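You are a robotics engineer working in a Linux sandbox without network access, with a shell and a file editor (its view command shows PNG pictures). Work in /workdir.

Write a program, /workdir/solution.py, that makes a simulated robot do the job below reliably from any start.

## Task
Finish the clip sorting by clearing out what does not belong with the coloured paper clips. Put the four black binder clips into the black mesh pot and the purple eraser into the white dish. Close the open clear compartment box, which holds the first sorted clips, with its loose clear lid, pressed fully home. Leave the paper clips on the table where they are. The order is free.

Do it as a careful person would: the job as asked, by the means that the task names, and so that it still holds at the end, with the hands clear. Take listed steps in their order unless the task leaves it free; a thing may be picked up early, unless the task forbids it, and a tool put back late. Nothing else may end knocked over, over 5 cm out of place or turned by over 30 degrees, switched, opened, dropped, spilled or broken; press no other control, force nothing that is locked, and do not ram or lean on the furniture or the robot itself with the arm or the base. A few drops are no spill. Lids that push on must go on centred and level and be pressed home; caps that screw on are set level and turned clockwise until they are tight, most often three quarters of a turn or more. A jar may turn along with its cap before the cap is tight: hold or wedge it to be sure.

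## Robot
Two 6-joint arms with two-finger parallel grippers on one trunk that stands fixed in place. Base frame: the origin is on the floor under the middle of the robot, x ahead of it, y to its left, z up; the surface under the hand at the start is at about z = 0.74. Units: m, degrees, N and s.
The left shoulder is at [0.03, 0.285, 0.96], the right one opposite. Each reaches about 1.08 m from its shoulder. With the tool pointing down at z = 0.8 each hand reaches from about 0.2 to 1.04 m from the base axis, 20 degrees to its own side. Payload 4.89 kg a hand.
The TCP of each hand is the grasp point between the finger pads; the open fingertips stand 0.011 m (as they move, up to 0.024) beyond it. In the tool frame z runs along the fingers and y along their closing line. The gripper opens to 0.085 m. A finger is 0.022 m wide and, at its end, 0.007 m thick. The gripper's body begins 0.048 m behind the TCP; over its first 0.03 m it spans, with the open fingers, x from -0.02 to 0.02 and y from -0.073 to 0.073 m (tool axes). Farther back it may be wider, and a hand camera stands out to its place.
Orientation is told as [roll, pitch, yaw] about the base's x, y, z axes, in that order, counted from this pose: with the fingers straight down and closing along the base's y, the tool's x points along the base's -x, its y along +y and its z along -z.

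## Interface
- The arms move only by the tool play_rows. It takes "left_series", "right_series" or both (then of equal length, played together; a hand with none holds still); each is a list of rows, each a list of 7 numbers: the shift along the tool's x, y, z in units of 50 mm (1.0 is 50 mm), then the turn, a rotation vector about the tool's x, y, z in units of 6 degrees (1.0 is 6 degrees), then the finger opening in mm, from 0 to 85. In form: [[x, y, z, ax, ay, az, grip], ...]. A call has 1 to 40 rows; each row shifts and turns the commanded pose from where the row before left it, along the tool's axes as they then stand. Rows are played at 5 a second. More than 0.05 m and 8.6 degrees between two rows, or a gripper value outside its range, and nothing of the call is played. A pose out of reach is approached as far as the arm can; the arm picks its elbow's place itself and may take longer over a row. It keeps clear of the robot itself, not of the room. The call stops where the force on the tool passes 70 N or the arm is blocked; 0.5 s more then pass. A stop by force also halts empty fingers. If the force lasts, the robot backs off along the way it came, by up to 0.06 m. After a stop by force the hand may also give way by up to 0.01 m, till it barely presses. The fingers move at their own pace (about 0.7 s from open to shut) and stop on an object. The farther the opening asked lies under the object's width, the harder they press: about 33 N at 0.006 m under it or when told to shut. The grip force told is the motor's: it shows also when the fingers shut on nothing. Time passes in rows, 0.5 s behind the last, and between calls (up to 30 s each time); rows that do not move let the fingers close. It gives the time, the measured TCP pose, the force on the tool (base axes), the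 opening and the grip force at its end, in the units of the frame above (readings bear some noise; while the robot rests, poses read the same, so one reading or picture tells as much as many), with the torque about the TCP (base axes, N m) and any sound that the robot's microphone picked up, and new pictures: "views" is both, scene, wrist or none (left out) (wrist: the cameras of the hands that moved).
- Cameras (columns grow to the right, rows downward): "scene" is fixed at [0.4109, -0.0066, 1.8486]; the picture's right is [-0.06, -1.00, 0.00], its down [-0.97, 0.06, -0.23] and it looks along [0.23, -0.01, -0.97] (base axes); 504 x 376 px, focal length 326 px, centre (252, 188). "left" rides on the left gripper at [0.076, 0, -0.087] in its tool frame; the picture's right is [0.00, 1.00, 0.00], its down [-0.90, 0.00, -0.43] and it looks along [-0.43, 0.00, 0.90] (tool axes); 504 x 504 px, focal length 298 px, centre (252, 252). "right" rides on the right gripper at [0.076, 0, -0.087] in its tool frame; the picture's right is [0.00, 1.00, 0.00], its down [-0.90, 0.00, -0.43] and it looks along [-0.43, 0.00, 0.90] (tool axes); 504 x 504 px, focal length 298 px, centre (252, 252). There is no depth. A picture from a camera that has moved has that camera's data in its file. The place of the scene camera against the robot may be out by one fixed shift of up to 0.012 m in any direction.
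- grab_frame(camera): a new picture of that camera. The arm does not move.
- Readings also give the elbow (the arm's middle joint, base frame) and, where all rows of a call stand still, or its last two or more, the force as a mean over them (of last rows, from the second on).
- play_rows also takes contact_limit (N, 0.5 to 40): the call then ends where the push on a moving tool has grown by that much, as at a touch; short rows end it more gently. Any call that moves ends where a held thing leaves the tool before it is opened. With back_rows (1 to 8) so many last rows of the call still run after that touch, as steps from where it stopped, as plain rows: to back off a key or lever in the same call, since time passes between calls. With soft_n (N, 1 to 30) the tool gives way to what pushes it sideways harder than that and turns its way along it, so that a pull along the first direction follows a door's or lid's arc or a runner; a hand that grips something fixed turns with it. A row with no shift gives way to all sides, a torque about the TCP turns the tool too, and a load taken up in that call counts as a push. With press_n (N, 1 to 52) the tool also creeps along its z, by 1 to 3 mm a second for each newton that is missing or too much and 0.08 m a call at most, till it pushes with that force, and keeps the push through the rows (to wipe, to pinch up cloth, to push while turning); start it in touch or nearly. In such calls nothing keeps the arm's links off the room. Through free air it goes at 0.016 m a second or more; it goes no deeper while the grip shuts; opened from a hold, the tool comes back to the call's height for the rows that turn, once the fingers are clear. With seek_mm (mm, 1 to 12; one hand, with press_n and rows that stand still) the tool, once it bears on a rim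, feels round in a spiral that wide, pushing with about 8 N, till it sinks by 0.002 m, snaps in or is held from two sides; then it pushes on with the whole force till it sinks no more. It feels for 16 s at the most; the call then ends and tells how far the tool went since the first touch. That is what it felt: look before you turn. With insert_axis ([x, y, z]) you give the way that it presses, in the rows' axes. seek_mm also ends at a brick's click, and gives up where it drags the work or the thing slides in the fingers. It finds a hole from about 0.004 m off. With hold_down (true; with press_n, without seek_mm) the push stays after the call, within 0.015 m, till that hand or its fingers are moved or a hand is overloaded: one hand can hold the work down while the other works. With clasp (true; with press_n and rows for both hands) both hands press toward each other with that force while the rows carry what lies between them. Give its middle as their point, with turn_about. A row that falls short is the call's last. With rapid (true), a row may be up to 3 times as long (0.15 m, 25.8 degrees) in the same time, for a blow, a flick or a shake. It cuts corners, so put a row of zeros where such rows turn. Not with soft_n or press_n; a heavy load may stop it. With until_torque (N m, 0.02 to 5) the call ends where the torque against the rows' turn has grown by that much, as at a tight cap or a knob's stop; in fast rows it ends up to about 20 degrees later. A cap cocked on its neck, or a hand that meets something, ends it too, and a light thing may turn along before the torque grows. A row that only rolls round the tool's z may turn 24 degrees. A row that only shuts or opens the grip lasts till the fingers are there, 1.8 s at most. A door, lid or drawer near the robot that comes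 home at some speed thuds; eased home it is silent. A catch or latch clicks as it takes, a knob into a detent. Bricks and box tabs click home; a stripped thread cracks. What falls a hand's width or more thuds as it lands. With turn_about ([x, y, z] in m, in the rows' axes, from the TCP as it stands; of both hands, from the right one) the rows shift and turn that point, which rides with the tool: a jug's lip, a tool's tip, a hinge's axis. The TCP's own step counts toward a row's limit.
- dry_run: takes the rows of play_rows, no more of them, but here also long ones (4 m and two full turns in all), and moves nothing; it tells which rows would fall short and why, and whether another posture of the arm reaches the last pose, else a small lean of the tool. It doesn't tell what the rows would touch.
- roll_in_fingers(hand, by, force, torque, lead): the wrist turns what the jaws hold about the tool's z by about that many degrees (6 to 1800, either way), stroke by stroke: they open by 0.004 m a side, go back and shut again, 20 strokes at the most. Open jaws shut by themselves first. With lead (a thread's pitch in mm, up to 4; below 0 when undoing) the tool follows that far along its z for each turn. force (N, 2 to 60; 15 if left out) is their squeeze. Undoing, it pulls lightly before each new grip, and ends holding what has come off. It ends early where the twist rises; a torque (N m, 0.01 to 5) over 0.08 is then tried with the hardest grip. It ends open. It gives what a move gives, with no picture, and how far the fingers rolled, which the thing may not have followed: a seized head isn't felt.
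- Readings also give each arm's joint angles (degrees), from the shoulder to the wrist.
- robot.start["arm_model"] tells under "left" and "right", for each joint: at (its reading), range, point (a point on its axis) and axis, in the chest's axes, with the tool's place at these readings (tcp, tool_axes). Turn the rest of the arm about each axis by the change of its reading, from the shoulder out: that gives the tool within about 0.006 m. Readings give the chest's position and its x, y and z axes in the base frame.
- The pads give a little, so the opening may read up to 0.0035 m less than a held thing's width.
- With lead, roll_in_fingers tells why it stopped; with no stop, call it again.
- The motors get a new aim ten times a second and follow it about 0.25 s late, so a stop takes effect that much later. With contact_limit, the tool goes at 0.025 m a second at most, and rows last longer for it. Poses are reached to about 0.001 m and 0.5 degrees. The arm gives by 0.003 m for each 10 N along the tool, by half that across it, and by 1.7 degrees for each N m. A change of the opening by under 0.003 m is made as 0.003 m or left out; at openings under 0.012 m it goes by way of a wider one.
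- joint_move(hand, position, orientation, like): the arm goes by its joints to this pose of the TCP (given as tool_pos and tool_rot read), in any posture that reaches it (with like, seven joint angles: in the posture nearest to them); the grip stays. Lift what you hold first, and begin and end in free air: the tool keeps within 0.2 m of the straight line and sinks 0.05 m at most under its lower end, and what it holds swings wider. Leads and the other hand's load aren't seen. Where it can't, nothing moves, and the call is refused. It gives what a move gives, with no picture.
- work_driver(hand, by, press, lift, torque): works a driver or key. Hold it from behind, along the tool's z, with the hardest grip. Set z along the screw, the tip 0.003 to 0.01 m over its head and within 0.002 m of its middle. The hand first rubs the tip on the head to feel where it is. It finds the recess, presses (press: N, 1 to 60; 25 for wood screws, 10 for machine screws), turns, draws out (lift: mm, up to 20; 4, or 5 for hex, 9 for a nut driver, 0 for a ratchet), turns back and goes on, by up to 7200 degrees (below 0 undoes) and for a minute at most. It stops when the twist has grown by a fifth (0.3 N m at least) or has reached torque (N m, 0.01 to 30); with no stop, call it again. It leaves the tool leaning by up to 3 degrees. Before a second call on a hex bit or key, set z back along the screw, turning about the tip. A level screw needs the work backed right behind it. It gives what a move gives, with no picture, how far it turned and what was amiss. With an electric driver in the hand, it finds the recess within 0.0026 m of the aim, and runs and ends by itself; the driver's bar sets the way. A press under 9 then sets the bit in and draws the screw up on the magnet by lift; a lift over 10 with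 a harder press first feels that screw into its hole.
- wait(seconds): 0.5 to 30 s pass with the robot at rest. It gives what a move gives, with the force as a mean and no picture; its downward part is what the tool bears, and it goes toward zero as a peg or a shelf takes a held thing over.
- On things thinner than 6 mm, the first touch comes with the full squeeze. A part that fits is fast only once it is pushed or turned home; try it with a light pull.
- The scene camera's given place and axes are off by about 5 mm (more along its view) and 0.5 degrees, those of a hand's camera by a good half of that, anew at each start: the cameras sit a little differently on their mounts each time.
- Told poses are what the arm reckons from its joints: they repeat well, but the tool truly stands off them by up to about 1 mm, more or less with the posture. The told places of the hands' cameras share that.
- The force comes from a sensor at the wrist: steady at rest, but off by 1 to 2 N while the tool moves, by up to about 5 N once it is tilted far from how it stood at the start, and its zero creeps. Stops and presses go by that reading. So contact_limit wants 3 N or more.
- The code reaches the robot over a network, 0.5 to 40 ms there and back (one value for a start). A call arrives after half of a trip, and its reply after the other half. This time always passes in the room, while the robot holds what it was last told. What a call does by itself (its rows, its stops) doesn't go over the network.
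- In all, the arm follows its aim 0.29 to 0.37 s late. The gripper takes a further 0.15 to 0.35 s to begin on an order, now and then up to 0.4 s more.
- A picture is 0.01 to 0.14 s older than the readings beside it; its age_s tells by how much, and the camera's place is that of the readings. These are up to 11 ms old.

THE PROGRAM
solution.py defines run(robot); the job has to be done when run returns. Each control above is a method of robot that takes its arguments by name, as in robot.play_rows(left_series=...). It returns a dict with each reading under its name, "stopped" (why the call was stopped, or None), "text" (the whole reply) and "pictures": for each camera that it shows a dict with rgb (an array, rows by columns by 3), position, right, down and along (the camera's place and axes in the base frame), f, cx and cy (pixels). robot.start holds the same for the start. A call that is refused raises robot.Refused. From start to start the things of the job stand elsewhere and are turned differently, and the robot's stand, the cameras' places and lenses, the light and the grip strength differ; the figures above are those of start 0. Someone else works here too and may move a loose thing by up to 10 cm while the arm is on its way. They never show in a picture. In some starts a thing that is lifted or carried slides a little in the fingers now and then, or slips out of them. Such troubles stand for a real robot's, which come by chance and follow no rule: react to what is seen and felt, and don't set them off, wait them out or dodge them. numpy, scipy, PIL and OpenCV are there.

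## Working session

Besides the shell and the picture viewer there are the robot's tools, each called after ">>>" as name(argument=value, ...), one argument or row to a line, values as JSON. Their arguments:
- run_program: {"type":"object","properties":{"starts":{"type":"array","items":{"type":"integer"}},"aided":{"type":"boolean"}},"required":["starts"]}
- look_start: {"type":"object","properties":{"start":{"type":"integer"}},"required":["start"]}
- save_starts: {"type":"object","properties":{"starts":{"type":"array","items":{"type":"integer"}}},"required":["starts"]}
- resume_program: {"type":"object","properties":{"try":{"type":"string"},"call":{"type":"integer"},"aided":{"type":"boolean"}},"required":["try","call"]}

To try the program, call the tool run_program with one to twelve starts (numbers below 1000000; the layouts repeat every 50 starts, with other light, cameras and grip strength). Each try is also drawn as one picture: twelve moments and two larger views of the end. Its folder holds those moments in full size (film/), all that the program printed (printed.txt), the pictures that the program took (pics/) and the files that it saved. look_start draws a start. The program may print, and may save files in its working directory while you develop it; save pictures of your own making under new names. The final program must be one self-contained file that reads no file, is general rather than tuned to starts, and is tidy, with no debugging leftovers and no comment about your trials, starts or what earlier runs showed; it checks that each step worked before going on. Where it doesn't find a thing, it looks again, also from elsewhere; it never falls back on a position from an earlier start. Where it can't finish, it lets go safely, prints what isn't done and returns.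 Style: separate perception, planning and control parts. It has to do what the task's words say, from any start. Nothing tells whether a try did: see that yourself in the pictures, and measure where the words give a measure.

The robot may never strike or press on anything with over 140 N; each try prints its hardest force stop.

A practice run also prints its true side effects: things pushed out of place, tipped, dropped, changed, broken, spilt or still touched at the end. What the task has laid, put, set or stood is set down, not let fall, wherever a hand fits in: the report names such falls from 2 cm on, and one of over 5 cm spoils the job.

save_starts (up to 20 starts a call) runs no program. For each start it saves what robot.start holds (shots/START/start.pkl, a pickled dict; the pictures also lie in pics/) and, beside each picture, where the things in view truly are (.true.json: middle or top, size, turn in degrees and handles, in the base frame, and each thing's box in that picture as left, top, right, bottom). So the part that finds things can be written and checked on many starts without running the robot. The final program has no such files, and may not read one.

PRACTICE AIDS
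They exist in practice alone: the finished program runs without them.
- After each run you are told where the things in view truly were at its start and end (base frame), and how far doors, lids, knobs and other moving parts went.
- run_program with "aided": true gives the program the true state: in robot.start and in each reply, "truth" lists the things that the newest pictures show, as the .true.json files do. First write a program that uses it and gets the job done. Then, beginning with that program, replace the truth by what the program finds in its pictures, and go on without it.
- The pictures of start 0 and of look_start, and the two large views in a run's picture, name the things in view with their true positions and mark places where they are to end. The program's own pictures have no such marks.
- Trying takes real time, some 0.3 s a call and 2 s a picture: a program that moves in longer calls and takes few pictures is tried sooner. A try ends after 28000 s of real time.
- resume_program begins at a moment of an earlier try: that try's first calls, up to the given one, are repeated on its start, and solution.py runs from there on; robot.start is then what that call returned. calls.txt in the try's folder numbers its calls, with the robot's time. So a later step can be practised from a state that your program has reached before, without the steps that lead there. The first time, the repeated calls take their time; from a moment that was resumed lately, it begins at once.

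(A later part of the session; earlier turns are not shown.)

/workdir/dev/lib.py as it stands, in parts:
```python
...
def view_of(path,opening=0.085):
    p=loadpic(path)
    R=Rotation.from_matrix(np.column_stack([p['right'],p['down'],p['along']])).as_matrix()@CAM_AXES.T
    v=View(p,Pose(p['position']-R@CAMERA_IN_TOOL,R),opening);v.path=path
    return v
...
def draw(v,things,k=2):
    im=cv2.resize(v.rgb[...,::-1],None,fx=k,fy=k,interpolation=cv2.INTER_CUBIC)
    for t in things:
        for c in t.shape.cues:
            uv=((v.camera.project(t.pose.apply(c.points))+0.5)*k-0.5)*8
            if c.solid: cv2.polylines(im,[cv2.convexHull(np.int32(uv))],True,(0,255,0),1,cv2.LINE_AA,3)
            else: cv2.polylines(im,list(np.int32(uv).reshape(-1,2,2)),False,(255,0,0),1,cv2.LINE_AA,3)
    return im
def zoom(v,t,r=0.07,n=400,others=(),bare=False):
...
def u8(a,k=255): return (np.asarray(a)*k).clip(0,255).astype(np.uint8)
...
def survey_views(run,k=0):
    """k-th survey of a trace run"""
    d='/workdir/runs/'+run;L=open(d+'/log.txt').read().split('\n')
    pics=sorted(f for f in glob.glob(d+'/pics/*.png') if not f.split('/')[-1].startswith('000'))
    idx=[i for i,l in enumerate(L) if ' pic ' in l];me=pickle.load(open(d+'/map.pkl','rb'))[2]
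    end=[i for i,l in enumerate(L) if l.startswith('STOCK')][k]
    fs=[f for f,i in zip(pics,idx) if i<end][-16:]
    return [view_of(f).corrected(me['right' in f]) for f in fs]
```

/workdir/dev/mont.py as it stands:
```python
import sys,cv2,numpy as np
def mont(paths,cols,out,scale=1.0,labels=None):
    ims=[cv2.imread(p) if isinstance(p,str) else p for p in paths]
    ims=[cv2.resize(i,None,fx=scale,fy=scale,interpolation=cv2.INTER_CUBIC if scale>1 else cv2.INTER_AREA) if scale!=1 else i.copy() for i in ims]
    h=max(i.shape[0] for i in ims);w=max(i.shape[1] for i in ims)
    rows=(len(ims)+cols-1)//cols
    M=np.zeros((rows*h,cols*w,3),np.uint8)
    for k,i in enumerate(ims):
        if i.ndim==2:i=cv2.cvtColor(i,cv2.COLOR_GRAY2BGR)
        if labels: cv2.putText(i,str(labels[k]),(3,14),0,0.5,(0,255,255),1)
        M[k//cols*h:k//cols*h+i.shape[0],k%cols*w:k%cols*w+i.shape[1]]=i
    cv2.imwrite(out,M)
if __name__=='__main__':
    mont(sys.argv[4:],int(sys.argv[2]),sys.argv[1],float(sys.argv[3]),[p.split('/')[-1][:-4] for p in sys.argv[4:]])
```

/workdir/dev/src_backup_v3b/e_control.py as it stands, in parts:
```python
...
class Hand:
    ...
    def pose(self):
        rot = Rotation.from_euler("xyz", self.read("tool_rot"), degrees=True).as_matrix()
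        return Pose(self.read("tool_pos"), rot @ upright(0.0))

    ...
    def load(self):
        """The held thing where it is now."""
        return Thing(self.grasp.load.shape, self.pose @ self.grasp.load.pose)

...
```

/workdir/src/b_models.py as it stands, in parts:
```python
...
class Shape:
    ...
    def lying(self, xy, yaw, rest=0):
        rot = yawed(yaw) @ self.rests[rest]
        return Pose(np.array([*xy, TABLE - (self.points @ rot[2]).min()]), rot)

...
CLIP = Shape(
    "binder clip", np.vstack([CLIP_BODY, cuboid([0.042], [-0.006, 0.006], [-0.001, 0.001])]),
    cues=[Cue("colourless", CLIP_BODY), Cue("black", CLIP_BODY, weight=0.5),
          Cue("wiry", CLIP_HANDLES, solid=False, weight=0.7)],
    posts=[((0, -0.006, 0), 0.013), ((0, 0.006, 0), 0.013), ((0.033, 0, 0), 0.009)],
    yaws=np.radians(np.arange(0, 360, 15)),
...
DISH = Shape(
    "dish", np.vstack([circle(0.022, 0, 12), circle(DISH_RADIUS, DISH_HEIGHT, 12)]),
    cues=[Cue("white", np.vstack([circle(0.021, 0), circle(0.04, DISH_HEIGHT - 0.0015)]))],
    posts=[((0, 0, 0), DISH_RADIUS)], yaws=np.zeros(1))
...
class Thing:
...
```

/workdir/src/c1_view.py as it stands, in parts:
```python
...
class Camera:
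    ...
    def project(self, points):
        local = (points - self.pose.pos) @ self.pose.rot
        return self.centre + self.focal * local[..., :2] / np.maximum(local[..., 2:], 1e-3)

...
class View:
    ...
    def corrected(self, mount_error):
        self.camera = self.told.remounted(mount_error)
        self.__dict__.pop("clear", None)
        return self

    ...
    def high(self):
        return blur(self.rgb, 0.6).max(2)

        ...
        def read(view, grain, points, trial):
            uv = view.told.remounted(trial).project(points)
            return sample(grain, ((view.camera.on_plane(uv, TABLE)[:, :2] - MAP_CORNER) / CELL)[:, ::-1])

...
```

View /workdir/view/z.png

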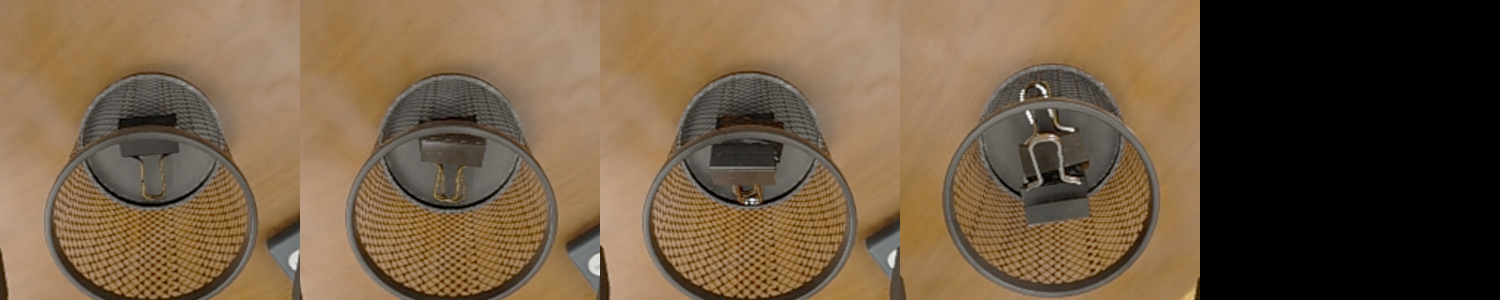

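>>> run_program(
  starts=[440,441,442,443,444,445,446,447,448,449],
)

```text
start 440: the program ran to its end; ended at 790 s after 324 calls; force stops 0; side effects: none; picture: runs/066_start440/film.png
truly, at the start (base frame, m): compartment box middle [0.39, 0.203, 0.75], turned -90.0 degrees; binder clip middle [0.751, 0.002, 0.748], turned 45.0 degrees; pen pot middle [0.456, -0.248, 0.789], turned -1.0 degrees; binder clip middle [0.679, 0.11, 0.748], turned -53.0 degrees; binder clip middle [0.74, 0.3, 0.748], turned -155.0 degrees; binder clip middle [0.495, 0.124, 0.748], turned -158.0 degrees; eraser middle [0.626, -0.026, 0.746], turned 107.0 degrees; weighing dish middle [0.95, 0.03, 0.752], turned 43.0 degrees; tare key middle [0.618, -0.225, 0.757], slid to -0.0 (shut 0.0, open 0.002); paper clip middle [0.403, 0.231, 0.743], turned -90.0 degrees; counting scale middle [0.66, -0.185, 0.751], turned -90.0 degrees; paper clip middle [0.403, 0.169, 0.743], turned -90.0 degrees; power key middle [0.618, -0.145, 0.757], slid to -0.0 (shut 0.0, open 0.002); paper clip middle [0.377, 0.231, 0.743], turned -90.0 degrees; pick-up magnet middle [0.65, -0.41, 0.77], turned -90.0 degrees; paper clip middle [0.377, 0.169, 0.743], turned -90.0 degrees
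truly, at the end (base frame, m): compartment box middle [0.395, 0.199, 0.75], turned -89.0 degrees; binder clip middle [0.461, -0.251, 0.759], turned 54.0 degrees; pen pot middle [0.456, -0.246, 0.789], turned -3.0 degrees; binder clip middle [0.43, -0.256, 0.769], turned -67.0 degrees; binder clip middle [0.455, -0.255, 0.766], turned 163.0 degrees; binder clip middle [0.455, -0.248, 0.752], turned 176.0 degrees; eraser middle [0.951, 0.027, 0.76], turned 142.0 degrees; weighing dish middle [0.949, 0.03, 0.752], turned 43.0 degrees
truly, parts that move: tare key slides from 0 (shut) to 2 (open) mm: -0 at the start, -0 to -0 on the way, -0 at the end; power key slides from 0 (shut) to 2 (open) mm: -0 at the start, -0 to -0 on the way, -0 at the end; blue-edged board turns from 4 (shut) to -50 (open) degrees: 0 at the start, 0 to 0 on the way, 0 at the end; wide cable flap turns from 0 (shut) to 100 (open) degrees: -0 at the start, -0 to -0 on the way, -0 at the end; narrow cable flap turns from 0 (shut) to 100 (open) degrees: -0 at the start, -0 to -0 on the way, -0 at the end
Looking again, since the binder clip slipped from the fingers.
Looking again, since the binder clip slipped from the fingers.
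Looking again, since the binder clip slipped from the fingers.
Looking again, since the dish is not where it was.
The job is done.

start 441: the program ran to its end; ended at 924 s after 382 calls; force stops 0; side effects: none; picture: runs/066_start441/film.png
truly, at the start (base frame, m): compartment box middle [0.49, 0.103, 0.75], turned -90.0 degrees; binder clip middle [0.854, -0.123, 0.748], turned 63.0 degrees; pen pot middle [0.584, -0.34, 0.789], turned 134.0 degrees; binder clip middle [0.762, -0.056, 0.748], turned -12.0 degrees; binder clip middle [0.811, 0.221, 0.748], turned 145.0 degrees; binder clip middle [0.628, 0.048, 0.748], turned -28.0 degrees; eraser middle [0.875, 0.226, 0.746], turned 82.0 degrees; weighing dish middle [0.99, -0.291, 0.752], turned 120.0 degrees; tare key middle [0.718, -0.325, 0.757], slid to -0.0 (shut 0.0, open 0.002); power key middle [0.718, -0.245, 0.757], slid to -0.0 (shut 0.0, open 0.002); counting scale middle [0.76, -0.285, 0.751], turned -90.0 degrees; pick-up magnet middle [0.75, -0.51, 0.77], turned -90.0 degrees; paper clip middle [0.503, 0.13, 0.743], turned -90.0 degrees; paper clip middle [0.477, 0.131, 0.743], turned -90.0 degrees; paper clip middle [0.503, 0.069, 0.743], turned -90.0 degrees; paper clip middle [0.477, 0.069, 0.743], turned -90.0 degrees
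truly, at the end (base frame, m): compartment box middle [0.497, 0.099, 0.75], turned -89.0 degrees; binder clip middle [0.589, -0.334, 0.756], turned 70.0 degrees; pen pot middle [0.585, -0.342, 0.789], turned 135.0 degrees; binder clip middle [0.581, -0.343, 0.752], turned -29.0 degrees; binder clip middle [0.58, -0.343, 0.778], turned 99.0 degrees; binder clip middle [0.585, -0.332, 0.765], turned -53.0 degrees; eraser middle [0.991, -0.291, 0.762], turned -34.0 degrees; weighing dish middle [0.991, -0.292, 0.752], turned 120.0 degrees
truly, parts that move: tare key slides from 0 (shut) to 2 (open) mm: -0 at the start, -0 to -0 on the way, -0 at the end; power key slides from 0 (shut) to 2 (open) mm: -0 at the start, -0 to -0 on the way, -0 at the end; blue-edged board turns from 4 (shut) to -50 (open) degrees: 0 at the start, 0 to 0 on the way, 0 at the end; wide cable flap turns from 0 (shut) to 100 (open) degrees: -0 at the start, -0 to -0 on the way, -0 at the end
Looking again, since the lid slipped from the fingers.
Looking again, since the lid slipped from the fingers.
Looking again, since the binder clip slipped from the fingers.
Looking again, since the eraser slipped from the fingers.
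The job is done.

start 442: the program ran to its end; ended at 481 s after 192 calls; force stops 0; side effects: none; picture: runs/066_start442/film.png
truly, at the start (base frame, m): compartment box middle [0.54, 0.153, 0.75], turned -90.0 degrees; binder clip middle [0.951, -0.066, 0.748], turned -52.0 degrees; pen pot middle [0.541, -0.214, 0.789], turned 105.0 degrees; binder clip middle [0.822, 0.053, 0.748], turned -17.0 degrees; binder clip middle [0.895, 0.301, 0.748], turned 51.0 degrees; binder clip middle [0.637, 0.094, 0.748], turned 60.0 degrees; eraser middle [0.883, 0.207, 0.746], turned 83.0 degrees; weighing dish middle [1.067, -0.162, 0.752], turned 166.0 degrees; box lid middle [0.59, -0.01, 0.743], turned -90.0 degrees; power key middle [0.768, -0.195, 0.757], slid to -0.0 (shut 0.0, open 0.002); tare key middle [0.768, -0.275, 0.757], slid to -0.0 (shut 0.0, open 0.002); paper clip middle [0.553, 0.18, 0.743], turned -90.0 degrees; counting scale middle [0.81, -0.235, 0.751], turned -90.0 degrees; paper clip middle [0.527, 0.18, 0.743], turned -90.0 degrees; paper clip middle [0.527, 0.119, 0.743], turned -90.0 degrees; paper clip middle [0.553, 0.119, 0.743], turned -90.0 degrees
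truly, at the end (base frame, m): compartment box middle [0.545, 0.148, 0.75], turned -90.0 degrees; binder clip middle [0.546, -0.205, 0.762], turned -83.0 degrees; pen pot middle [0.541, -0.22, 0.789], turned 97.0 degrees; binder clip middle [0.537, -0.213, 0.756], turned -66.0 degrees; binder clip middle [0.541, -0.23, 0.781], turned 39.0 degrees; binder clip middle [0.54, -0.221, 0.752], turned 36.0 degrees; eraser middle [1.071, -0.161, 0.76], turned 14.0 degrees; weighing dish middle [1.067, -0.162, 0.752], turned 166.0 degrees
truly, parts that move: power key slides from 0 (shut) to 2 (open) mm: -0 at the start, -0 to -0 on the way, -0 at the end; tare key slides from 0 (shut) to 2 (open) mm: -0 at the start, -0 to -0 on the way, -0 at the end; blue-edged board turns from 4 (shut) to -50 (open) degrees: 0 at the start, 0 to 0 on the way, 0 at the end
The job is done.

start 443: the program ran to its end; ended at 765 s after 312 calls; force stops 0; side effects: none; picture: runs/066_start443/film.png
truly, at the start (base frame, m): compartment box middle [0.54, 0.103, 0.75], turned -90.0 degrees; binder clip middle [0.942, -0.141, 0.748], turned -154.0 degrees; pen pot middle [0.522, -0.253, 0.789], turned -57.0 degrees; binder clip middle [0.816, -0.042, 0.748], turned 140.0 degrees; binder clip middle [0.876, 0.18, 0.748], turned 172.0 degrees; binder clip middle [0.705, 0.057, 0.748], turned 19.0 degrees; eraser middle [0.981, 0.22, 0.746], turned -126.0 degrees; weighing dish middle [0.786, -0.147, 0.752], turned -154.0 degrees; paper clip middle [0.553, 0.13, 0.743], turned -90.0 degrees; paper clip middle [0.527, 0.13, 0.743], turned -90.0 degrees; paper clip middle [0.553, 0.069, 0.743], turned -90.0 degrees; paper clip middle [0.527, 0.069, 0.743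], turned -90.0 degrees; box lid middle [0.59, -0.06, 0.743], turned -90.0 degrees; power key middle [0.768, -0.245, 0.757], slid to -0.0 (shut 0.0, open 0.002); tare key middle [0.768, -0.325, 0.757], slid to -0.0 (shut 0.0, open 0.002)
truly, at the end (base frame, m): compartment box middle [0.546, 0.098, 0.75], turned -90.0 degrees; binder clip middle [0.531, -0.257, 0.77], turned -119.0 degrees; pen pot middle [0.526, -0.248, 0.789], turned -52.0 degrees; binder clip middle [0.524, -0.246, 0.763], turned 171.0 degrees; binder clip middle [0.536, -0.255, 0.776], turned 146.0 degrees; binder clip middle [0.527, -0.242, 0.752], turned -3.0 degrees; eraser middle [0.786, -0.148, 0.762], turned -151.0 degrees; weighing dish middle [0.786, -0.147, 0.752], turned -154.0 degrees
truly, parts that move: power key slides from 0 (shut) to 2 (open) mm: -0 at the start, -0 to -0 on the way, -0 at the end; tare key slides from 0 (shut) to 2 (open) mm: -0 at the start, -0 to -0 on the way, -0 at the end; blue-edged board turns from 4 (shut) to -50 (open) degrees: 0 at the start, 0 to 0 on the way, 0 at the end; wide cable flap turns from 0 (shut) to 100 (open) degrees: -0 at the start, -0 to -0 on the way, -0 at the end
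Looking again, since the lid slipped from the fingers.
Looking again, since the lid slipped from the fingers.
Looking again, since the binder clip slipped from the fingers.
The job is done.

start 444: the program ran to its end; ended at 676 s after 279 calls; force stops 0; side effects: none; picture: runs/066_start444/film.png
truly, at the start (base frame, m): compartment box middle [0.49, 0.103, 0.75], turned -90.0 degrees; binder clip middle [0.864, -0.099, 0.748], turned -58.0 degrees; pen pot middle [0.553, -0.164, 0.789], turned 173.0 degrees; binder clip middle [0.743, -0.054, 0.748], turned 179.0 degrees; binder clip middle [0.814, 0.229, 0.748], turned 70.0 degrees; binder clip middle [0.632, 0.018, 0.748], turned -68.0 degrees; eraser middle [0.947, 0.206, 0.746], turned 79.0 degrees; weighing dish middle [0.739, -0.149, 0.752], turned 32.0 degrees; paper clip middle [0.503, 0.131, 0.743], turned -90.0 degrees; paper clip middle [0.477, 0.131, 0.743], turned -90.0 degrees; paper clip middle [0.503, 0.069, 0.743], turned -90.0 degrees; paper clip middle [0.477, 0.069, 0.743], turned -90.0 degrees; box lid middle [0.54, -0.06, 0.743], turned -90.0 degrees; power key middle [0.718, -0.245, 0.757], slid to -0.0 (shut 0.0, open 0.002)
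truly, at the end (base frame, m): compartment box middle [0.495, 0.099, 0.75], turned -90.0 degrees; binder clip middle [0.563, -0.17, 0.764], turned -54.0 degrees; pen pot middle [0.554, -0.168, 0.789], turned 175.0 degrees; binder clip middle [0.561, -0.165, 0.756], turned -173.0 degrees; binder clip middle [0.556, -0.155, 0.772], turned 65.0 degrees; binder clip middle [0.554, -0.176, 0.752], turned -72.0 degrees; eraser middle [0.74, -0.148, 0.762], turned 45.0 degrees; weighing dish middle [0.74, -0.147, 0.752], turned 32.0 degrees
truly, parts that move: power key slides from 0 (shut) to 2 (open) mm: -0 at the start, -0 to -0 on the way, -0 at the end; blue-edged board turns from 4 (shut) to -50 (open) degrees: 0 at the start, 0 to 0 on the way, 0 at the end; tare key slides from 0 (shut) to 2 (open) mm: -0 at the start, -0 to -0 on the way, -0 at the end
Looking again, since the lid slipped from the fingers.
Looking again, since the binder clip slipped from the fingers.
The job is done.

start 445: the program ran to its end; ended at 712 s after 292 calls; force stops 0; side effects: none; picture: runs/066_start445/film.png
truly, at the start (base frame, m): compartment box middle [0.54, 0.053, 0.75], turned -90.0 degrees; binder clip middle [0.905, -0.153, 0.748], turned 102.0 degrees; pen pot middle [0.624, -0.218, 0.789], turned 129.0 degrees; binder clip middle [0.815, -0.121, 0.748], turned -100.0 degrees; binder clip middle [0.88, 0.175, 0.748], turned 129.0 degrees; binder clip middle [0.748, -0.03, 0.748], turned 169.0 degrees; eraser middle [1.06, 0.108, 0.746], turned 57.0 degrees; weighing dish middle [0.925, -0.297, 0.752], turned 87.0 degrees; paper clip middle [0.527, 0.08, 0.743], turned -90.0 degrees; paper clip middle [0.553, 0.08, 0.743], turned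 -90.0 degrees; paper clip middle [0.527, 0.019, 0.743], turned -90.0 degrees; paper clip middle [0.553, 0.019, 0.743], turned -90.0 degrees; box lid middle [0.59, -0.11, 0.743], turned -90.0 degrees; power key middle [0.768, -0.295, 0.757], slid to -0.0 (shut 0.0, open 0.002); tare key middle [0.768, -0.375, 0.757], slid to -0.0 (shut 0.0, open 0.002); counting scale middle [0.81, -0.335, 0.751], turned -90.0 degrees
truly, at the end (base frame, m): compartment box middle [0.544, 0.048, 0.75], turned -90.0 degrees; binder clip middle [0.632, -0.213, 0.77], turned 98.0 degrees; pen pot middle [0.626, -0.216, 0.789], turned 128.0 degrees; binder clip middle [0.627, -0.226, 0.752], turned -101.0 degrees; binder clip middle [0.616, -0.216, 0.776], turned 87.0 degrees; binder clip middle [0.622, -0.215, 0.762], turned 129.0 degrees; eraser middle [0.926, -0.298, 0.762], turned -16.0 degrees; weighing dish middle [0.926, -0.297, 0.752], turned 86.0 degrees
truly, parts that move: power key slides from 0 (shut) to 2 (open) mm: -0 at the start, -0 to -0 on the way, -0 at the end; tare key slides from 0 (shut) to 2 (open) mm: -0 at the start, -0 to -0 on the way, -0 at the end
Looking again, since the fingers missed the binder clip.
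Looking again, since the binder clip slipped from the fingers.
The job is done.

start 446: the program ran to its end; ended at 691 s after 285 calls; force stops 0; side effects: none; picture: runs/066_start446/film.png
truly, at the start (base frame, m): compartment box middle [0.54, 0.153, 0.75], turned -90.0 degrees; binder clip middle [0.94, -0.04, 0.748], turned -90.0 degrees; pen pot middle [0.581, -0.118, 0.789], turned 48.0 degrees; binder clip middle [0.82, 0.061, 0.748], turned -29.0 degrees; binder clip middle [0.871, 0.243, 0.748], turned -46.0 degrees; binder clip middle [0.611, 0.073, 0.748], turned 131.0 degrees; eraser middle [0.991, 0.297, 0.746], turned -34.0 degrees; weighing dish middle [0.992, -0.225, 0.752], turned -152.0 degrees; box lid middle [0.59, -0.01, 0.743], turned -90.0 degrees; paper clip middle [0.527, 0.18, 0.743], turned -90.0 degrees; paper clip middle [0.553, 0.18, 0.743], turned -90.0 degrees; power key middle [0.768, -0.195, 0.757], slid to -0.0 (shut 0.0, open 0.002); paper clip middle [0.527, 0.119, 0.743], turned -90.0 degrees; paper clip middle [0.553, 0.119, 0.743], turned -90.0 degrees; tare key middle [0.768, -0.275, 0.757], slid to -0.0 (shut 0.0, open 0.002)
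truly, at the end (base frame, m): compartment box middle [0.545, 0.148, 0.75], turned -90.0 degrees; binder clip middle [0.579, -0.105, 0.767], turned -78.0 degrees; pen pot middle [0.579, -0.117, 0.789], turned 48.0 degrees; binder clip middle [0.571, -0.116, 0.757], turned -11.0 degrees; binder clip middle [0.579, -0.104, 0.777], turned -76.0 degrees; binder clip middle [0.58, -0.119, 0.752], turned 102.0 degrees; eraser middle [0.994, -0.226, 0.763], turned -15.0 degrees; weighing dish middle [0.994, -0.226, 0.752], turned -152.0 degrees
truly, parts that move: power key slides from 0 (shut) to 2 (open) mm: -0 at the start, -0 to -0 on the way, -0 at the end; tare key slides from 0 (shut) to 2 (open) mm: -0 at the start, -0 to -0 on the way, -0 at the end; blue-edged board turns from 4 (shut) to -50 (open) degrees: 0 at the start, 0 to 0 on the way, 0 at the end
Looking again, since the eraser slipped from the fingers.
Looking again, since the eraser slipped from the fingers.
The job is done.

start 447: the program ran to its end; ended at 456 s after 195 calls; force stops 0; side effects: none; picture: runs/066_start447/film.png
truly, at the start (base frame, m): compartment box middle [0.49, 0.103, 0.75], turned -90.0 degrees; binder clip middle [0.868, -0.101, 0.748], turned 24.0 degrees; pen pot middle [0.693, -0.133, 0.789], turned -109.0 degrees; binder clip middle [0.824, -0.031, 0.748], turned -108.0 degrees; binder clip middle [0.839, 0.169, 0.748], turned 35.0 degrees; binder clip middle [0.715, -0.005, 0.748], turned 113.0 degrees; eraser middle [0.807, 0.245, 0.746], turned 149.0 degrees; weighing dish middle [0.919, -0.251, 0.752], turned -97.0 degrees; tare key middle [0.718, -0.325, 0.757], slid to -0.0 (shut 0.0, open 0.002); power key middle [0.718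, -0.245, 0.757], slid to -0.0 (shut 0.0, open 0.002); counting scale middle [0.76, -0.285, 0.751], turned -90.0 degrees; pick-up magnet middle [0.75, -0.51, 0.77], turned -90.0 degrees; paper clip middle [0.503, 0.13, 0.743], turned -90.0 degrees; paper clip middle [0.477, 0.131, 0.743], turned -90.0 degrees; box lid middle [0.54, -0.06, 0.743], turned -90.0 degrees
truly, at the end (base frame, m): compartment box middle [0.495, 0.098, 0.75], turned -90.0 degrees; binder clip middle [0.696, -0.138, 0.766], turned 12.0 degrees; pen pot middle [0.694, -0.131, 0.789], turned -109.0 degrees; binder clip middle [0.686, -0.142, 0.756], turned -148.0 degrees; binder clip middle [0.694, -0.124, 0.777], turned 16.0 degrees; binder clip middle [0.691, -0.123, 0.752], turned 109.0 degrees; eraser middle [0.919, -0.252, 0.761], turned 121.0 degrees; weighing dish middle [0.92, -0.251, 0.752], turned -97.0 degrees
truly, parts that move: tare key slides from 0 (shut) to 2 (open) mm: -0 at the start, -0 to -0 on the way, -0 at the end; power key slides from 0 (shut) to 2 (open) mm: -0 at the start, -0 to -0 on the way, -0 at the end; blue-edged board turns from 4 (shut) to -50 (open) degrees: 0 at the start, 0 to 0 on the way, 0 at the end
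The job is done.

start 448: the program ran to its end; ended at 587 s after 237 calls; force stops 0; side effects: none; picture: runs/066_start448/film.png
truly, at the start (base frame, m): compartment box middle [0.44, 0.153, 0.75], turned -90.0 degrees; binder clip middle [0.84, -0.04, 0.748], turned -90.0 degrees; pen pot middle [0.463, -0.217, 0.789], turned 139.0 degrees; binder clip middle [0.725, 0.011, 0.748], turned -176.0 degrees; binder clip middle [0.771, 0.322, 0.748], turned -142.0 degrees; binder clip middle [0.561, 0.074, 0.748], turned 95.0 degrees; eraser middle [0.802, 0.224, 0.746], turned 6.0 degrees; weighing dish middle [0.882, -0.247, 0.752], turned 127.0 degrees; power key middle [0.668, -0.195, 0.757], slid to -0.0 (shut 0.0, open 0.002); tare key middle [0.668, -0.275, 0.757], slid to -0.0 (shut 0.0, open 0.002); counting scale middle [0.71, -0.235, 0.751], turned -90.0 degrees; outer white lead middle [0.818, 0.455, 0.743]; inner white lead middle [0.808, 0.477, 0.743]; box lid middle [0.49, -0.01, 0.743], turned -90.0 degrees; pick-up magnet middle [0.7, -0.46, 0.77], turned -90.0 degrees; paper clip middle [0.846, 0.145, 0.741], turned -116.0 degrees
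truly, at the end (base frame, m): compartment box middle [0.445, 0.148, 0.75], turned -90.0 degrees; binder clip middle [0.462, -0.226, 0.765], turned -88.0 degrees; pen pot middle [0.465, -0.22, 0.789], turned 136.0 degrees; binder clip middle [0.456, -0.218, 0.758], turned 166.0 degrees; binder clip middle [0.464, -0.223, 0.775], turned 170.0 degrees; binder clip middle [0.458, -0.22, 0.752], turned 76.0 degrees; eraser middle [0.882, -0.248, 0.762], turned -25.0 degrees; weighing dish middle [0.883, -0.248, 0.752], turned 127.0 degrees
truly, parts that move: power key slides from 0 (shut) to 2 (open) mm: -0 at the start, -0 to -0 on the way, -0 at the end; tare key slides from 0 (shut) to 2 (open) mm: -0 at the start, -0 to -0 on the way, -0 at the end; blue-edged board turns from 4 (shut) to -50 (open) degrees: 0 at the start, 0 to 0 on the way, 0 at the end
Looking again, since the binder clip slipped from the fingers.
The job is done.

start 449: the program ran to its end; ended at 433 s after 183 calls; force stops 0; side effects: none; picture: runs/066_start449/film.png
truly, at the start (base frame, m): compartment box middle [0.49, 0.153, 0.75], turned -90.0 degrees; binder clip middle [0.885, -0.085, 0.748], turned 106.0 degrees; pen pot middle [0.476, -0.239, 0.789], turned 76.0 degrees; binder clip middle [0.75, -0.014, 0.748], turned -73.0 degrees; binder clip middle [0.821, 0.268, 0.748], turned -126.0 degrees; binder clip middle [0.605, 0.078, 0.748], turned -107.0 degrees; eraser middle [0.748, 0.136, 0.746], turned -138.0 degrees; weighing dish middle [1.049, -0.099, 0.752], turned -136.0 degrees; power key middle [0.718, -0.195, 0.757], slid to -0.0 (shut 0.0, open 0.002); paper clip middle [0.503, 0.18, 0.743], turned -90.0 degrees; paper clip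 middle [0.477, 0.181, 0.743], turned -90.0 degrees; tare key middle [0.718, -0.275, 0.757], slid to -0.0 (shut 0.0, open 0.002); box lid middle [0.54, -0.01, 0.743], turned -90.0 degrees; paper clip middle [0.503, 0.119, 0.743], turned -90.0 degrees; paper clip middle [0.477, 0.119, 0.743], turned -90.0 degrees; counting scale middle [0.76, -0.235, 0.751], turned -90.0 degrees
truly, at the end (base frame, m): compartment box middle [0.495, 0.148, 0.75], turned -90.0 degrees; binder clip middle [0.47, -0.251, 0.769], turned 73.0 degrees; pen pot middle [0.48, -0.24, 0.789], turned 71.0 degrees; binder clip middle [0.486, -0.249, 0.752], turned -77.0 degrees; binder clip middle [0.46, -0.231, 0.773], turned -152.0 degrees; binder clip middle [0.503, -0.24, 0.76], turned -37.0 degrees; eraser middle [1.051, -0.1, 0.761], turned -160.0 degrees; weighing dish middle [1.05, -0.099, 0.752], turned -137.0 degrees
truly, parts that move: power key slides from 0 (shut) to 2 (open) mm: -0 at the start, -0 to -0 on the way, -0 at the end; tare key slides from 0 (shut) to 2 (open) mm: -0 at the start, -0 to -0 on the way, -0 at the end; blue-edged board turns from 4 (shut) to -50 (open) degrees: 0 at the start, 0 to 0 on the way, 0 at the end; wide cable flap turns from 0 (shut) to 100 (open) degrees: -0 at the start, -0 to -0 on the way, -0 at the end; narrow cable flap turns from 0 (shut) to 100 (open) degrees: -0 at the start, -0 to -0 on the way, -0 at the end
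The job is done.
```

```bash
cd /workdir; python3 dev/endcheck.py 066_start440:0.395:0.199 066_start441:0.497:0.099 066_start442:0.545:0.148 066_start443:0.546:0.098 066_start444:0.495:0.099 066_start445:0.544:0.048 066_start446:0.545:0.148 066_start447:0.495:0.098 066_start448:0.445:0.148 066_start449:0.495:0.148 | cut -c1-70; grep -B22 "SETBACK the dish" runs/066_start440/log.txt | cut -c1-190; echo; grep -B14 "SETBACK the fingers missed" runs/066_start445/log.txt | cut -c1-210;  grep -E "^    (dish|binder)" runs/066_start440/log.txt | grep dish
```

```text
066_start440 lid underside z-table 0.0159 tilt 1.5 off 0.0031 score 0.
066_start441 lid underside z-table 0.0155 tilt 0.7 off 0.0015 score 0.
066_start442 lid underside z-table 0.0134 tilt 1.1 off 0.0018 score 0.
066_start443 lid underside z-table 0.0144 tilt 1.1 off 0.0029 score 0.
066_start444 lid underside z-table 0.0143 tilt 1.8 off 0.0020 score 0.
066_start445 lid underside z-table 0.0162 tilt 0.8 off 0.0023 score 0.
066_start446 lid underside z-table 0.0145 tilt 0.9 off 0.0026 score 0.
066_start447 lid underside z-table 0.0152 tilt 0.8 off 0.0032 score 0.
066_start448 lid underside z-table 0.0153 tilt 1.3 off 0.0018 score 0.
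066_start449 lid underside z-table 0.0160 tilt 1.0 off 0.0040 score 0.
  #275 t669.8 l rows6  [0.6262, -0.0225, 0.8102] [0.6, 14.7, 107.2] w0.022 F[0.1, 0.0, -0.2] M[-0.03, -0.02, -0.03]  
  #276 pic left
find_in_hand eraser 0.78 [0.6269, -0.027, 0.7902] [107.1, 0.4, 0.4] slid [ 0.6  0.6 -0.6] [-0.   0.6 -0.1] 0.1s
plan_path [[0.72, -0.01, 0.81], [0.85, 0.02, 0.81], [0.95, 0.03, 0.82]] 0.4s
  #277 t674.8 l rows19  [0.9461, 0.0327, 0.8167] [0.0, 19.7, 134.6] w0.022 F[0.3, 0.3, 0.0] M[-0.04, 0.03, -0.05]  
  #278 t675.6 l rows1  [0.9462, 0.0338, 0.8209] [0.4, 20.0, 135.3] w0.022 F[0.3, 0.0, -0.3] M[0.0, 0.01, -0.04]  
  #279 pic left
find_in_hand eraser 0.52 [0.9504, 0.0289, 0.8014] [135.2, 6.2, 0.2] slid [ 0.1 -0.2 -0.1] [-0.   0.5  0.1] 0.1s
search dish [] 0.0s
find_again dish 0.52 [0.9544, 0.0203, 0.74] [0.0, 0.0, 0.0] moved [ 4.3 -8.9  0. ] 0.1s
plan_path [[0.95, 0.03, 0.82], [0.95, 0.03, 0.82], [0.95, 0.02, 0.82]] 0.3s
  #280 t677.5 l rows4  [0.9497, 0.0247, 0.8206] [0.5, 19.9, 143.1] w0.022 F[0.4, 0.7, -0.1] M[-0.09, 0.04, -0.07]  
  #281 pic left
find_in_hand eraser 0.61 [0.9546, 0.0205, 0.8024] [143.4, 7.2, 0.4] slid [ 0.5 -0.1 -1.2] [-0.   1.1 -0.4] 0.1s
search dish [] 0.0s
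find_again None 0.1s
plan_path [[0.95, 0.02, 0.82], [0.95, 0.02, 0.82], [0.95, 0.02, 0.97]] 0.3s
  #282 t680.9 l rows11  [0.9506, 0.0256, 0.9711] [0.5, 19.9, 143.0] w0.022 F[0.1, 0.3, -0.2] M[-0.04, 0.02, -0.05]  
  #283 pic left
find_in_hand eraser 0.58 [0.9559, 0.0212, 0.9538] [143.2, 8.1, 0.4] slid [ 0.7 -0.1 -0.7] [-0.   0.9  0.1] 0.1s
search dish [] 0.0s
find_again None 0.1s
SETBACK the dish is not where it was

  #61 t150.4 l rows6  [0.5429, 0.0441, 0.8116] [-0.3, 0.2, -90.0] w0.0748 F[0.4, -0.2, -1.0] M[0.03, 0.06, 0.0]  
  #62 t151.4 l rows2  [0.544, 0.044, 0.8212] [-0.2, 0.1, -90.0] w0.0748 F[0.1, 0.0, -0.5] M[-0.01, 0.02, 0.01]  
plan_pick binder clip 0.92 [0.7996, -0.1179, 0.7469] [-10.4, 8.0, 0.0] -> side -1.0 w0.032 c0.0/0.0 axis[ 0.  0. -1.] relay None slide None 0.2s
plan_path [[0.34, 0.42, 1.2]] 0.4s
  #63 t158.1 l rows27  [0.3387, 0.4193, 1.1993] [-0.2, 0.0, 0.2] w0.0852 F[0.2, -0.9, 0.3] M[0.13, 0.02, 0.0]  
plan_path [[0.34, -0.42, 0.89], [0.8, -0.12, 0.89], [0.8, -0.12, 0.81]] 0.4s
  #64 t167.2 r rows40  [0.6597, -0.2115, 0.8912] [-0.3, 0.4, 124.7] w0.0852 F[0.1, 0.9, 0.5] M[-0.13, -0.01, 0.01]  
  #65 t171.9 r rows20  [0.803, -0.1184, 0.8136] [0.4, 0.1, 169.8] w0.0852 F[0.5, 1.4, 0.5] M[-0.19, 0.08, 0.02]  
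  #66 pic right
find_again binder clip 0.95 [0.8001, -0.1176, 0.7469] [-10.0, 8.0, 0.0] moved [0.5 0.3 0. ] 0.1s
  #67 t173.3 r rows3  [0.8033, -0.1182, 0.7946] [0.4, 0.1, 170.3] w0.048 F[1.1, 1.5, 0.0] M[-0.21, 0.15, 0.02]  
  #68 t174.1 r rows1  [0.8021, -0.1182, 0.7926] [-0.1, 0.0, 169.8] w0.0484 F[-0.1, 1.1, 0.2] M[-0.15, -0.02, 0.01]  
  #69 t177.5 r rows14 {'contact_limit': 4.0} [0.8024, -0.118, 0.7661] [-0.1, 0.0, 169.8] w0.048 F[0.7, 1.9, 0.5] M[-0.25, 0.09, 0.02]  
  #70 t178.9 r rows2  [0.8024, -0.1181, 0.766] [-0.1, 0.0, 169.8] w0.0232 F[0.4, 1.3, 0.5] M[-0.18, 0.05, 0.02]  
SETBACK the fingers missed the binder clip
    dish 0.97 [0.95, 0.0293, 0.74] [0.0, 0.0, 0.0] 
    dish 0.98 [0.9502, 0.0292, 0.74] [0.0, 0.0, 0.0] 
    dish 0.93 [0.9501, 0.029, 0.74] [0.0, 0.0, 0.0] 
    dish 0.97 [0.9501, 0.0293, 0.74] [0.0, 0.0, 0.0] 
    dish 0.98 [0.9492, 0.0296, 0.74] [0.0, 0.0, 0.0] 
```

```bash
cd /workdir/dev; ls ../runs/066_start440/pics | grep -E "^2(7|8)" | tr '\n' ' '; grep -B3 -A25 "SETBACK the fingers missed" ../runs/066_start445/log.txt | grep -v " rows" | head -5;  grep -E "^    binder" ../runs/066_start445/log.txt | head -8; python3 - <<'E'
from lib import *
ims=[];me=pickle.load(open('/workdir/runs/066_start440/map.pkl','rb'))[2]
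dish=Thing(DISH,DISH.lying((0.95,0.0293),0))
for n in (279,281,283):
    v=view_of(f'/workdir/runs/066_start440/pics/{n}_left.png',0.022).corrected(me[0])
    ims.append(np.vstack([cv2.resize(draw(v,[dish],1),(400,400)),cv2.resize(np.dstack([u8(v.white)]*3),(400,400))]))
v=view_of('/workdir/runs/066_start445/pics/066_right.png');c=Thing(CLIP,CLIP.lying((0.8001,-0.1176),np.radians(-10)))
ims.append(np.vstack([cv2.resize(draw(v,[c],1),(400,400)),zoom(v,c)]))
cv2.imwrite('../view/z.png',np.hstack(ims))
E
```

```text
270_left.json 270_left.png 272_left.json 272_left.png 278_left.json 278_left.png 281_left.json 281_left.png 284_left.json 284_left.png 288_left.json 288_left.png SETBACK the fingers missed the binder clip
plan_path [[0.34, -0.42, 1.2]] 0.5s
plan_path [[0.4, 0.36, 1.22]] 0.4s
  #76 pic left
  #78 pic left
    binder clip 0.92 [0.7996, -0.1179, 0.7469] [-10.4, 8.0, 0.0] 
    binder clip 0.90 [0.8919, 0.1848, 0.7469] [-141.1, 8.0, 0.0] 
    binder clip 0.89 [0.92, -0.1492, 0.7469] [-167.6, 8.0, 0.0] 
    binder clip 0.86 [0.7508, -0.014, 0.7469] [-101.0, 8.0, -0.0] 
    binder clip 0.92 [0.7974, -0.1726, 0.7469] [0.5, 8.0, 0.0] 
    binder clip 0.89 [0.8919, 0.1848, 0.7469] [-142.2, 8.0, 0.0] 
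    binder clip 0.88 [0.92, -0.1493, 0.7469] [-167.5, 8.0, 0.0] 
    binder clip 0.85 [0.7507, -0.0143, 0.7469] [-100.3, 8.0, 0.0] Traceback (most recent call last):
  File "<stdin>", line 5, in <module>
  File "/workdir/dev/lib.py", line 8, in view_of
    p=loadpic(path)
  File "/workdir/dev/common.py", line 25, in loadpic
    p={k:(np.array(v) if isinstance(v,list) else v) for k,v in json.load(open(path[:-4]+'.json')).items()}
                                                                         ~~~~^^^^^^^^^^^^^^^^^^^
FileNotFoundError: [Errno 2] No such file or directory: '/workdir/runs/066_start440/pics/279_left.json'
```

View /workdir/view/z.png

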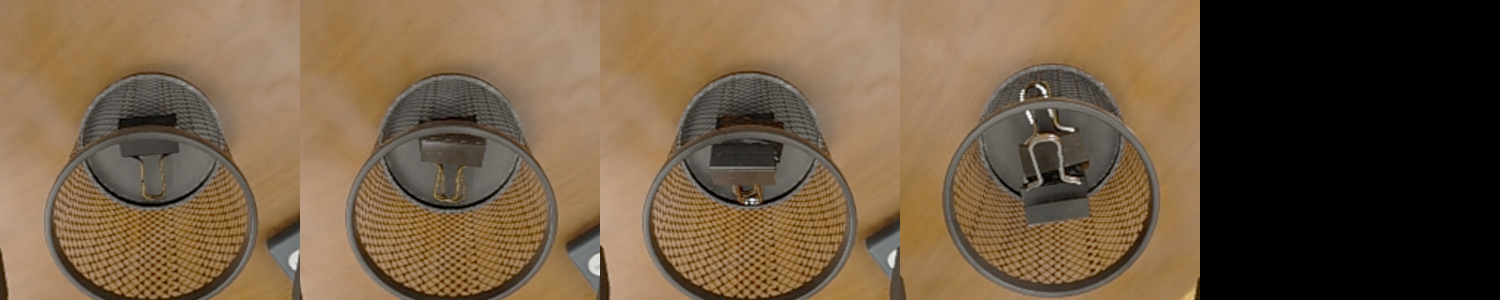

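```bash
cd /workdir/dev; ls ../runs/066_start440/pics | grep png | sed -n '95,130p' | tr '\n' ' '; python3 - <<'E'
from lib import *
d='/workdir/runs/066_start440';L=open(d+'/log.txt').read().split('\n')
pics=sorted(f for f in glob.glob(d+'/pics/*.png') if not f.split('/')[-1].startswith('000'))
num=[int(l.split()[0][1:]) for l in L if ' pic ' in l]
ims=[];me=pickle.load(open(d+'/map.pkl','rb'))[2]
dish=Thing(DISH,DISH.lying((0.95,0.0293),0))
for n in (279,281,283):
    f=pics[num.index(n)];print(f)
    v=view_of(f,0.022).corrected(me[0])
    ims.append(np.vstack([cv2.resize(draw(v,[dish],1),(400,400)),cv2.resize(np.dstack([u8(v.white)]*3),(400,400))]))
    print(np.median(v.high[v.clear>0]), v.rgb[tuple(np.int32(v.camera.project(dish.pose.pos+[0,0,0.02]))[::-1])])
cv2.imwrite('../view/z.png',np.hstack(ims))
E
```

```text
290_left.png 295_left.png 298_left.png 302_left.png 306_left.png 309_left.png 314_left.png 318_left.png 320_left.png 322_left.png 331_left.png 334_left.png 336_left.png 338_left.png 340_left.png 342_left.png 344_left.png 346_left.png 349_right.png 351_right.png 353_right.png 355_right.png 357_right.png 360_right.png 362_right.png 364_right.png /workdir/runs/066_start440/pics/318_left.png
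111.808365 [193 184 182]
/workdir/runs/066_start440/pics/320_left.png
113.614716 [ 78  53 103]
/workdir/runs/066_start440/pics/322_left.png
157.9316 [103  79 131]
```

View /workdir/view/z.png

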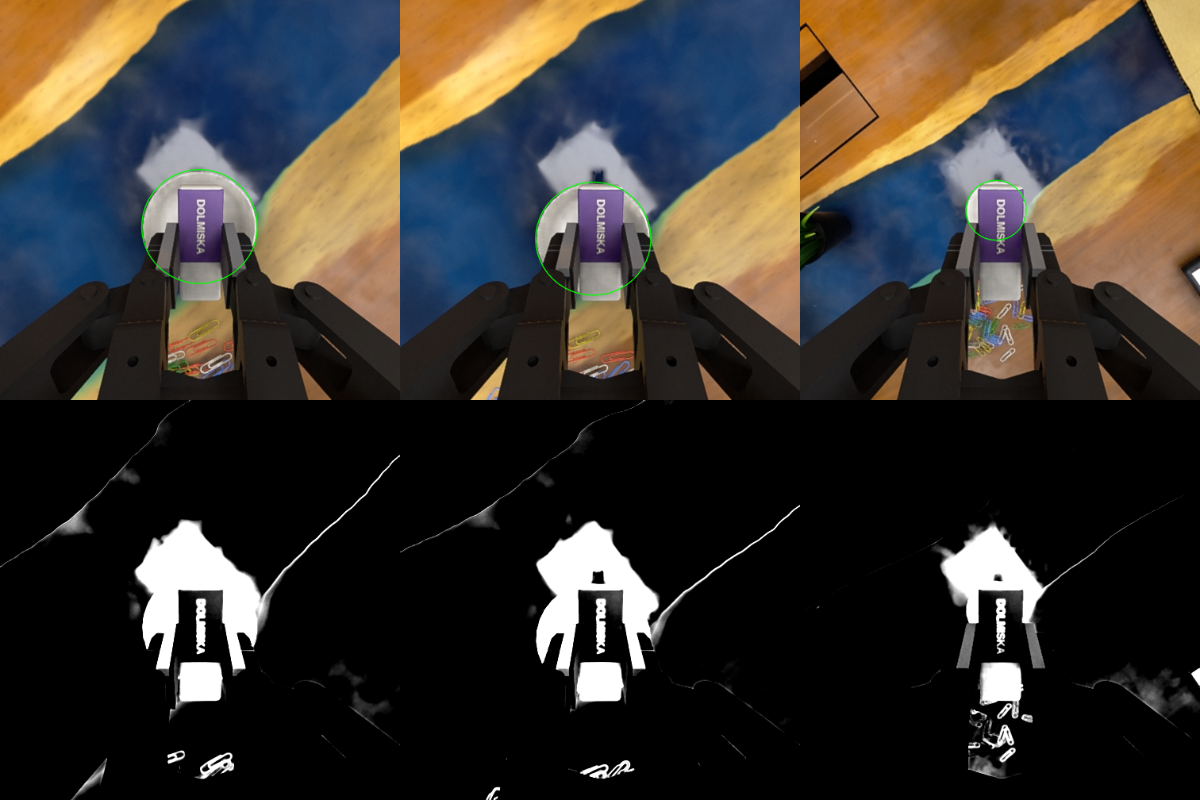

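```bash
cd /workdir; python3 - <<'E'
import glob,re,collections
for name in ('dish','pot','box','eraser','lid'):
    rows=[]
    for f in sorted(glob.glob('runs/*/log.txt')):
        n=int(f.split('/')[1][:3])
        if n<35: continue
        L=open(f).read().split('\n')
        for i,l in enumerate(L):
            m=re.match(r'find_again %s ([\d.]+) .* moved \[(.*?)\]'%name,l)
            if m: rows.append((float(m[1]),f.split('/')[1],max(abs(float(x)) for x in m[2].split())))
            if l.startswith('find_again None') and L[i-1].startswith('search '+name): rows.append((0,f.split('/')[1],0))
    rows.sort();print(name,len(rows),[(a,b[:3]+'_'+b[9:],c) for a,b,c in rows[:14]])
E
```

```text
dish 68 [(0, '066_440', 0), (0, '066_440', 0), (0.52, '066_440', 8.9), (0.72, '063_412', 0.3), (0.75, '060_412', 0.4), (0.76, '056_352', 1.9), (0.77, '065_434', 1.4), (0.77, '066_445', 2.6), (0.8, '063_414', 1.3), (0.83, '060_414', 1.9), (0.87, '056_378', 0.5), (0.88, '056_370', 1.9), (0.88, '056_395', 0.9), (0.89, '035_210', 0.5)]
pot 560 [(0, '035_205', 0), (0, '035_209', 0), (0, '035_219', 0), (0, '035_219', 0), (0, '056_305', 0), (0, '056_355', 0), (0, '056_378', 0), (0, '056_378', 0), (0, '056_378', 0), (0, '057_305', 0), (0, '059_400', 0), (0, '059_401', 0), (0, '059_406', 0), (0, '059_407', 0)]
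box 64 [(0.87, '056_377', 1.2), (0.88, '066_449', 1.2), (0.89, '035_205', 0.2), (0.89, '056_342', 0.8), (0.9, '056_378', 0.9), (0.9, '057_342', 0.8), (0.9, '057_395', 0.4), (0.9, '059_400', 1.5), (0.9, '060_413', 4.5), (0.91, '035_218', 0.1), (0.91, '059_406', 1.0), (0.91, '066_445', 0.5), (0.92, '035_204', 0.7), (0.92, '035_204', 4.5)]
eraser 158 [(0.61, '063_410', 2.2), (0.7, '057_376', 0.2), (0.7, '057_376', 1.3), (0.71, '057_376', 0.5), (0.72, '057_376', 3.3), (0.74, '057_376', 1.3), (0.75, '057_376', 1.8), (0.81, '057_376', 0.8), (0.82, '053_26', 2.5), (0.86, '057_376', 2.1), (0.89, '035_209', 0.6), (0.89, '056_378', 4.1), (0.89, '057_395', 2.4), (0.9, '057_395', 2.1)]
lid 73 [(0.76, '066_441', 2.1), (0.77, '056_377', 0.4), (0.85, '056_377', 0.4), (0.86, '065_438', 1.0), (0.89, '035_205', 0.8), (0.89, '035_208', 1.6), (0.89, '035_218', 0.2), (0.89, '056_377', 0.6), (0.89, '060_416', 0.5), (0.9, '035_203', 0.2), (0.9, '035_204', 0.5), (0.9, '056_377', 0.4), (0.9, '056_395', 0.9), (0.9, '057_395', 1.2)]
```

```bash
cd /workdir; for n in dish pot; do cat runs/0[3-6]*/log.txt | grep -E "^    $n " | awk '{print $2}' | sort -n | uniq -c | head -8 | tr '\n' ' '; echo; done; cat runs/0[5-6]*/log.txt | grep -E "^find_again pot" | awk '{print $3}' | sort -n | head -20 | tr '\n' ' '; cat dev/x_resume.py; sed -n 1,3p runs/066_start440/calls.txt; grep -n -B2 -A2 "^317 " runs/066_start440/calls.txt
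```

```text
      1 0.69       4 0.93       4 0.94      19 0.95      11 0.97      20 0.98     184 0.99      63 1.00 
      1 0.63       3 0.67       3 0.68       2 0.69       3 0.70       2 0.72       1 0.74       1 0.75 
0.44 0.45 0.45 0.45 0.46 0.47 0.47 0.48 0.48 0.48 0.49 0.50 0.50 0.50 0.51 0.52 0.52 0.53 0.53 0.53 
_init=Job.__init__
def _init2(s,r):
    _init(s,r);s.hands[0].snapped=True;s.clips_out=1;s.lookalikes=[]
Job.__init__=_init2
1 1.4 s play_rows
2 4.5 s play_rows
3 6.1 s play_rows
315-315 744.3 s grab_frame
316-316 745.5 s play_rows
317:317 745.5 s grab_frame
318-318 750.0 s play_rows
319-319 750.0 s grab_frame
```

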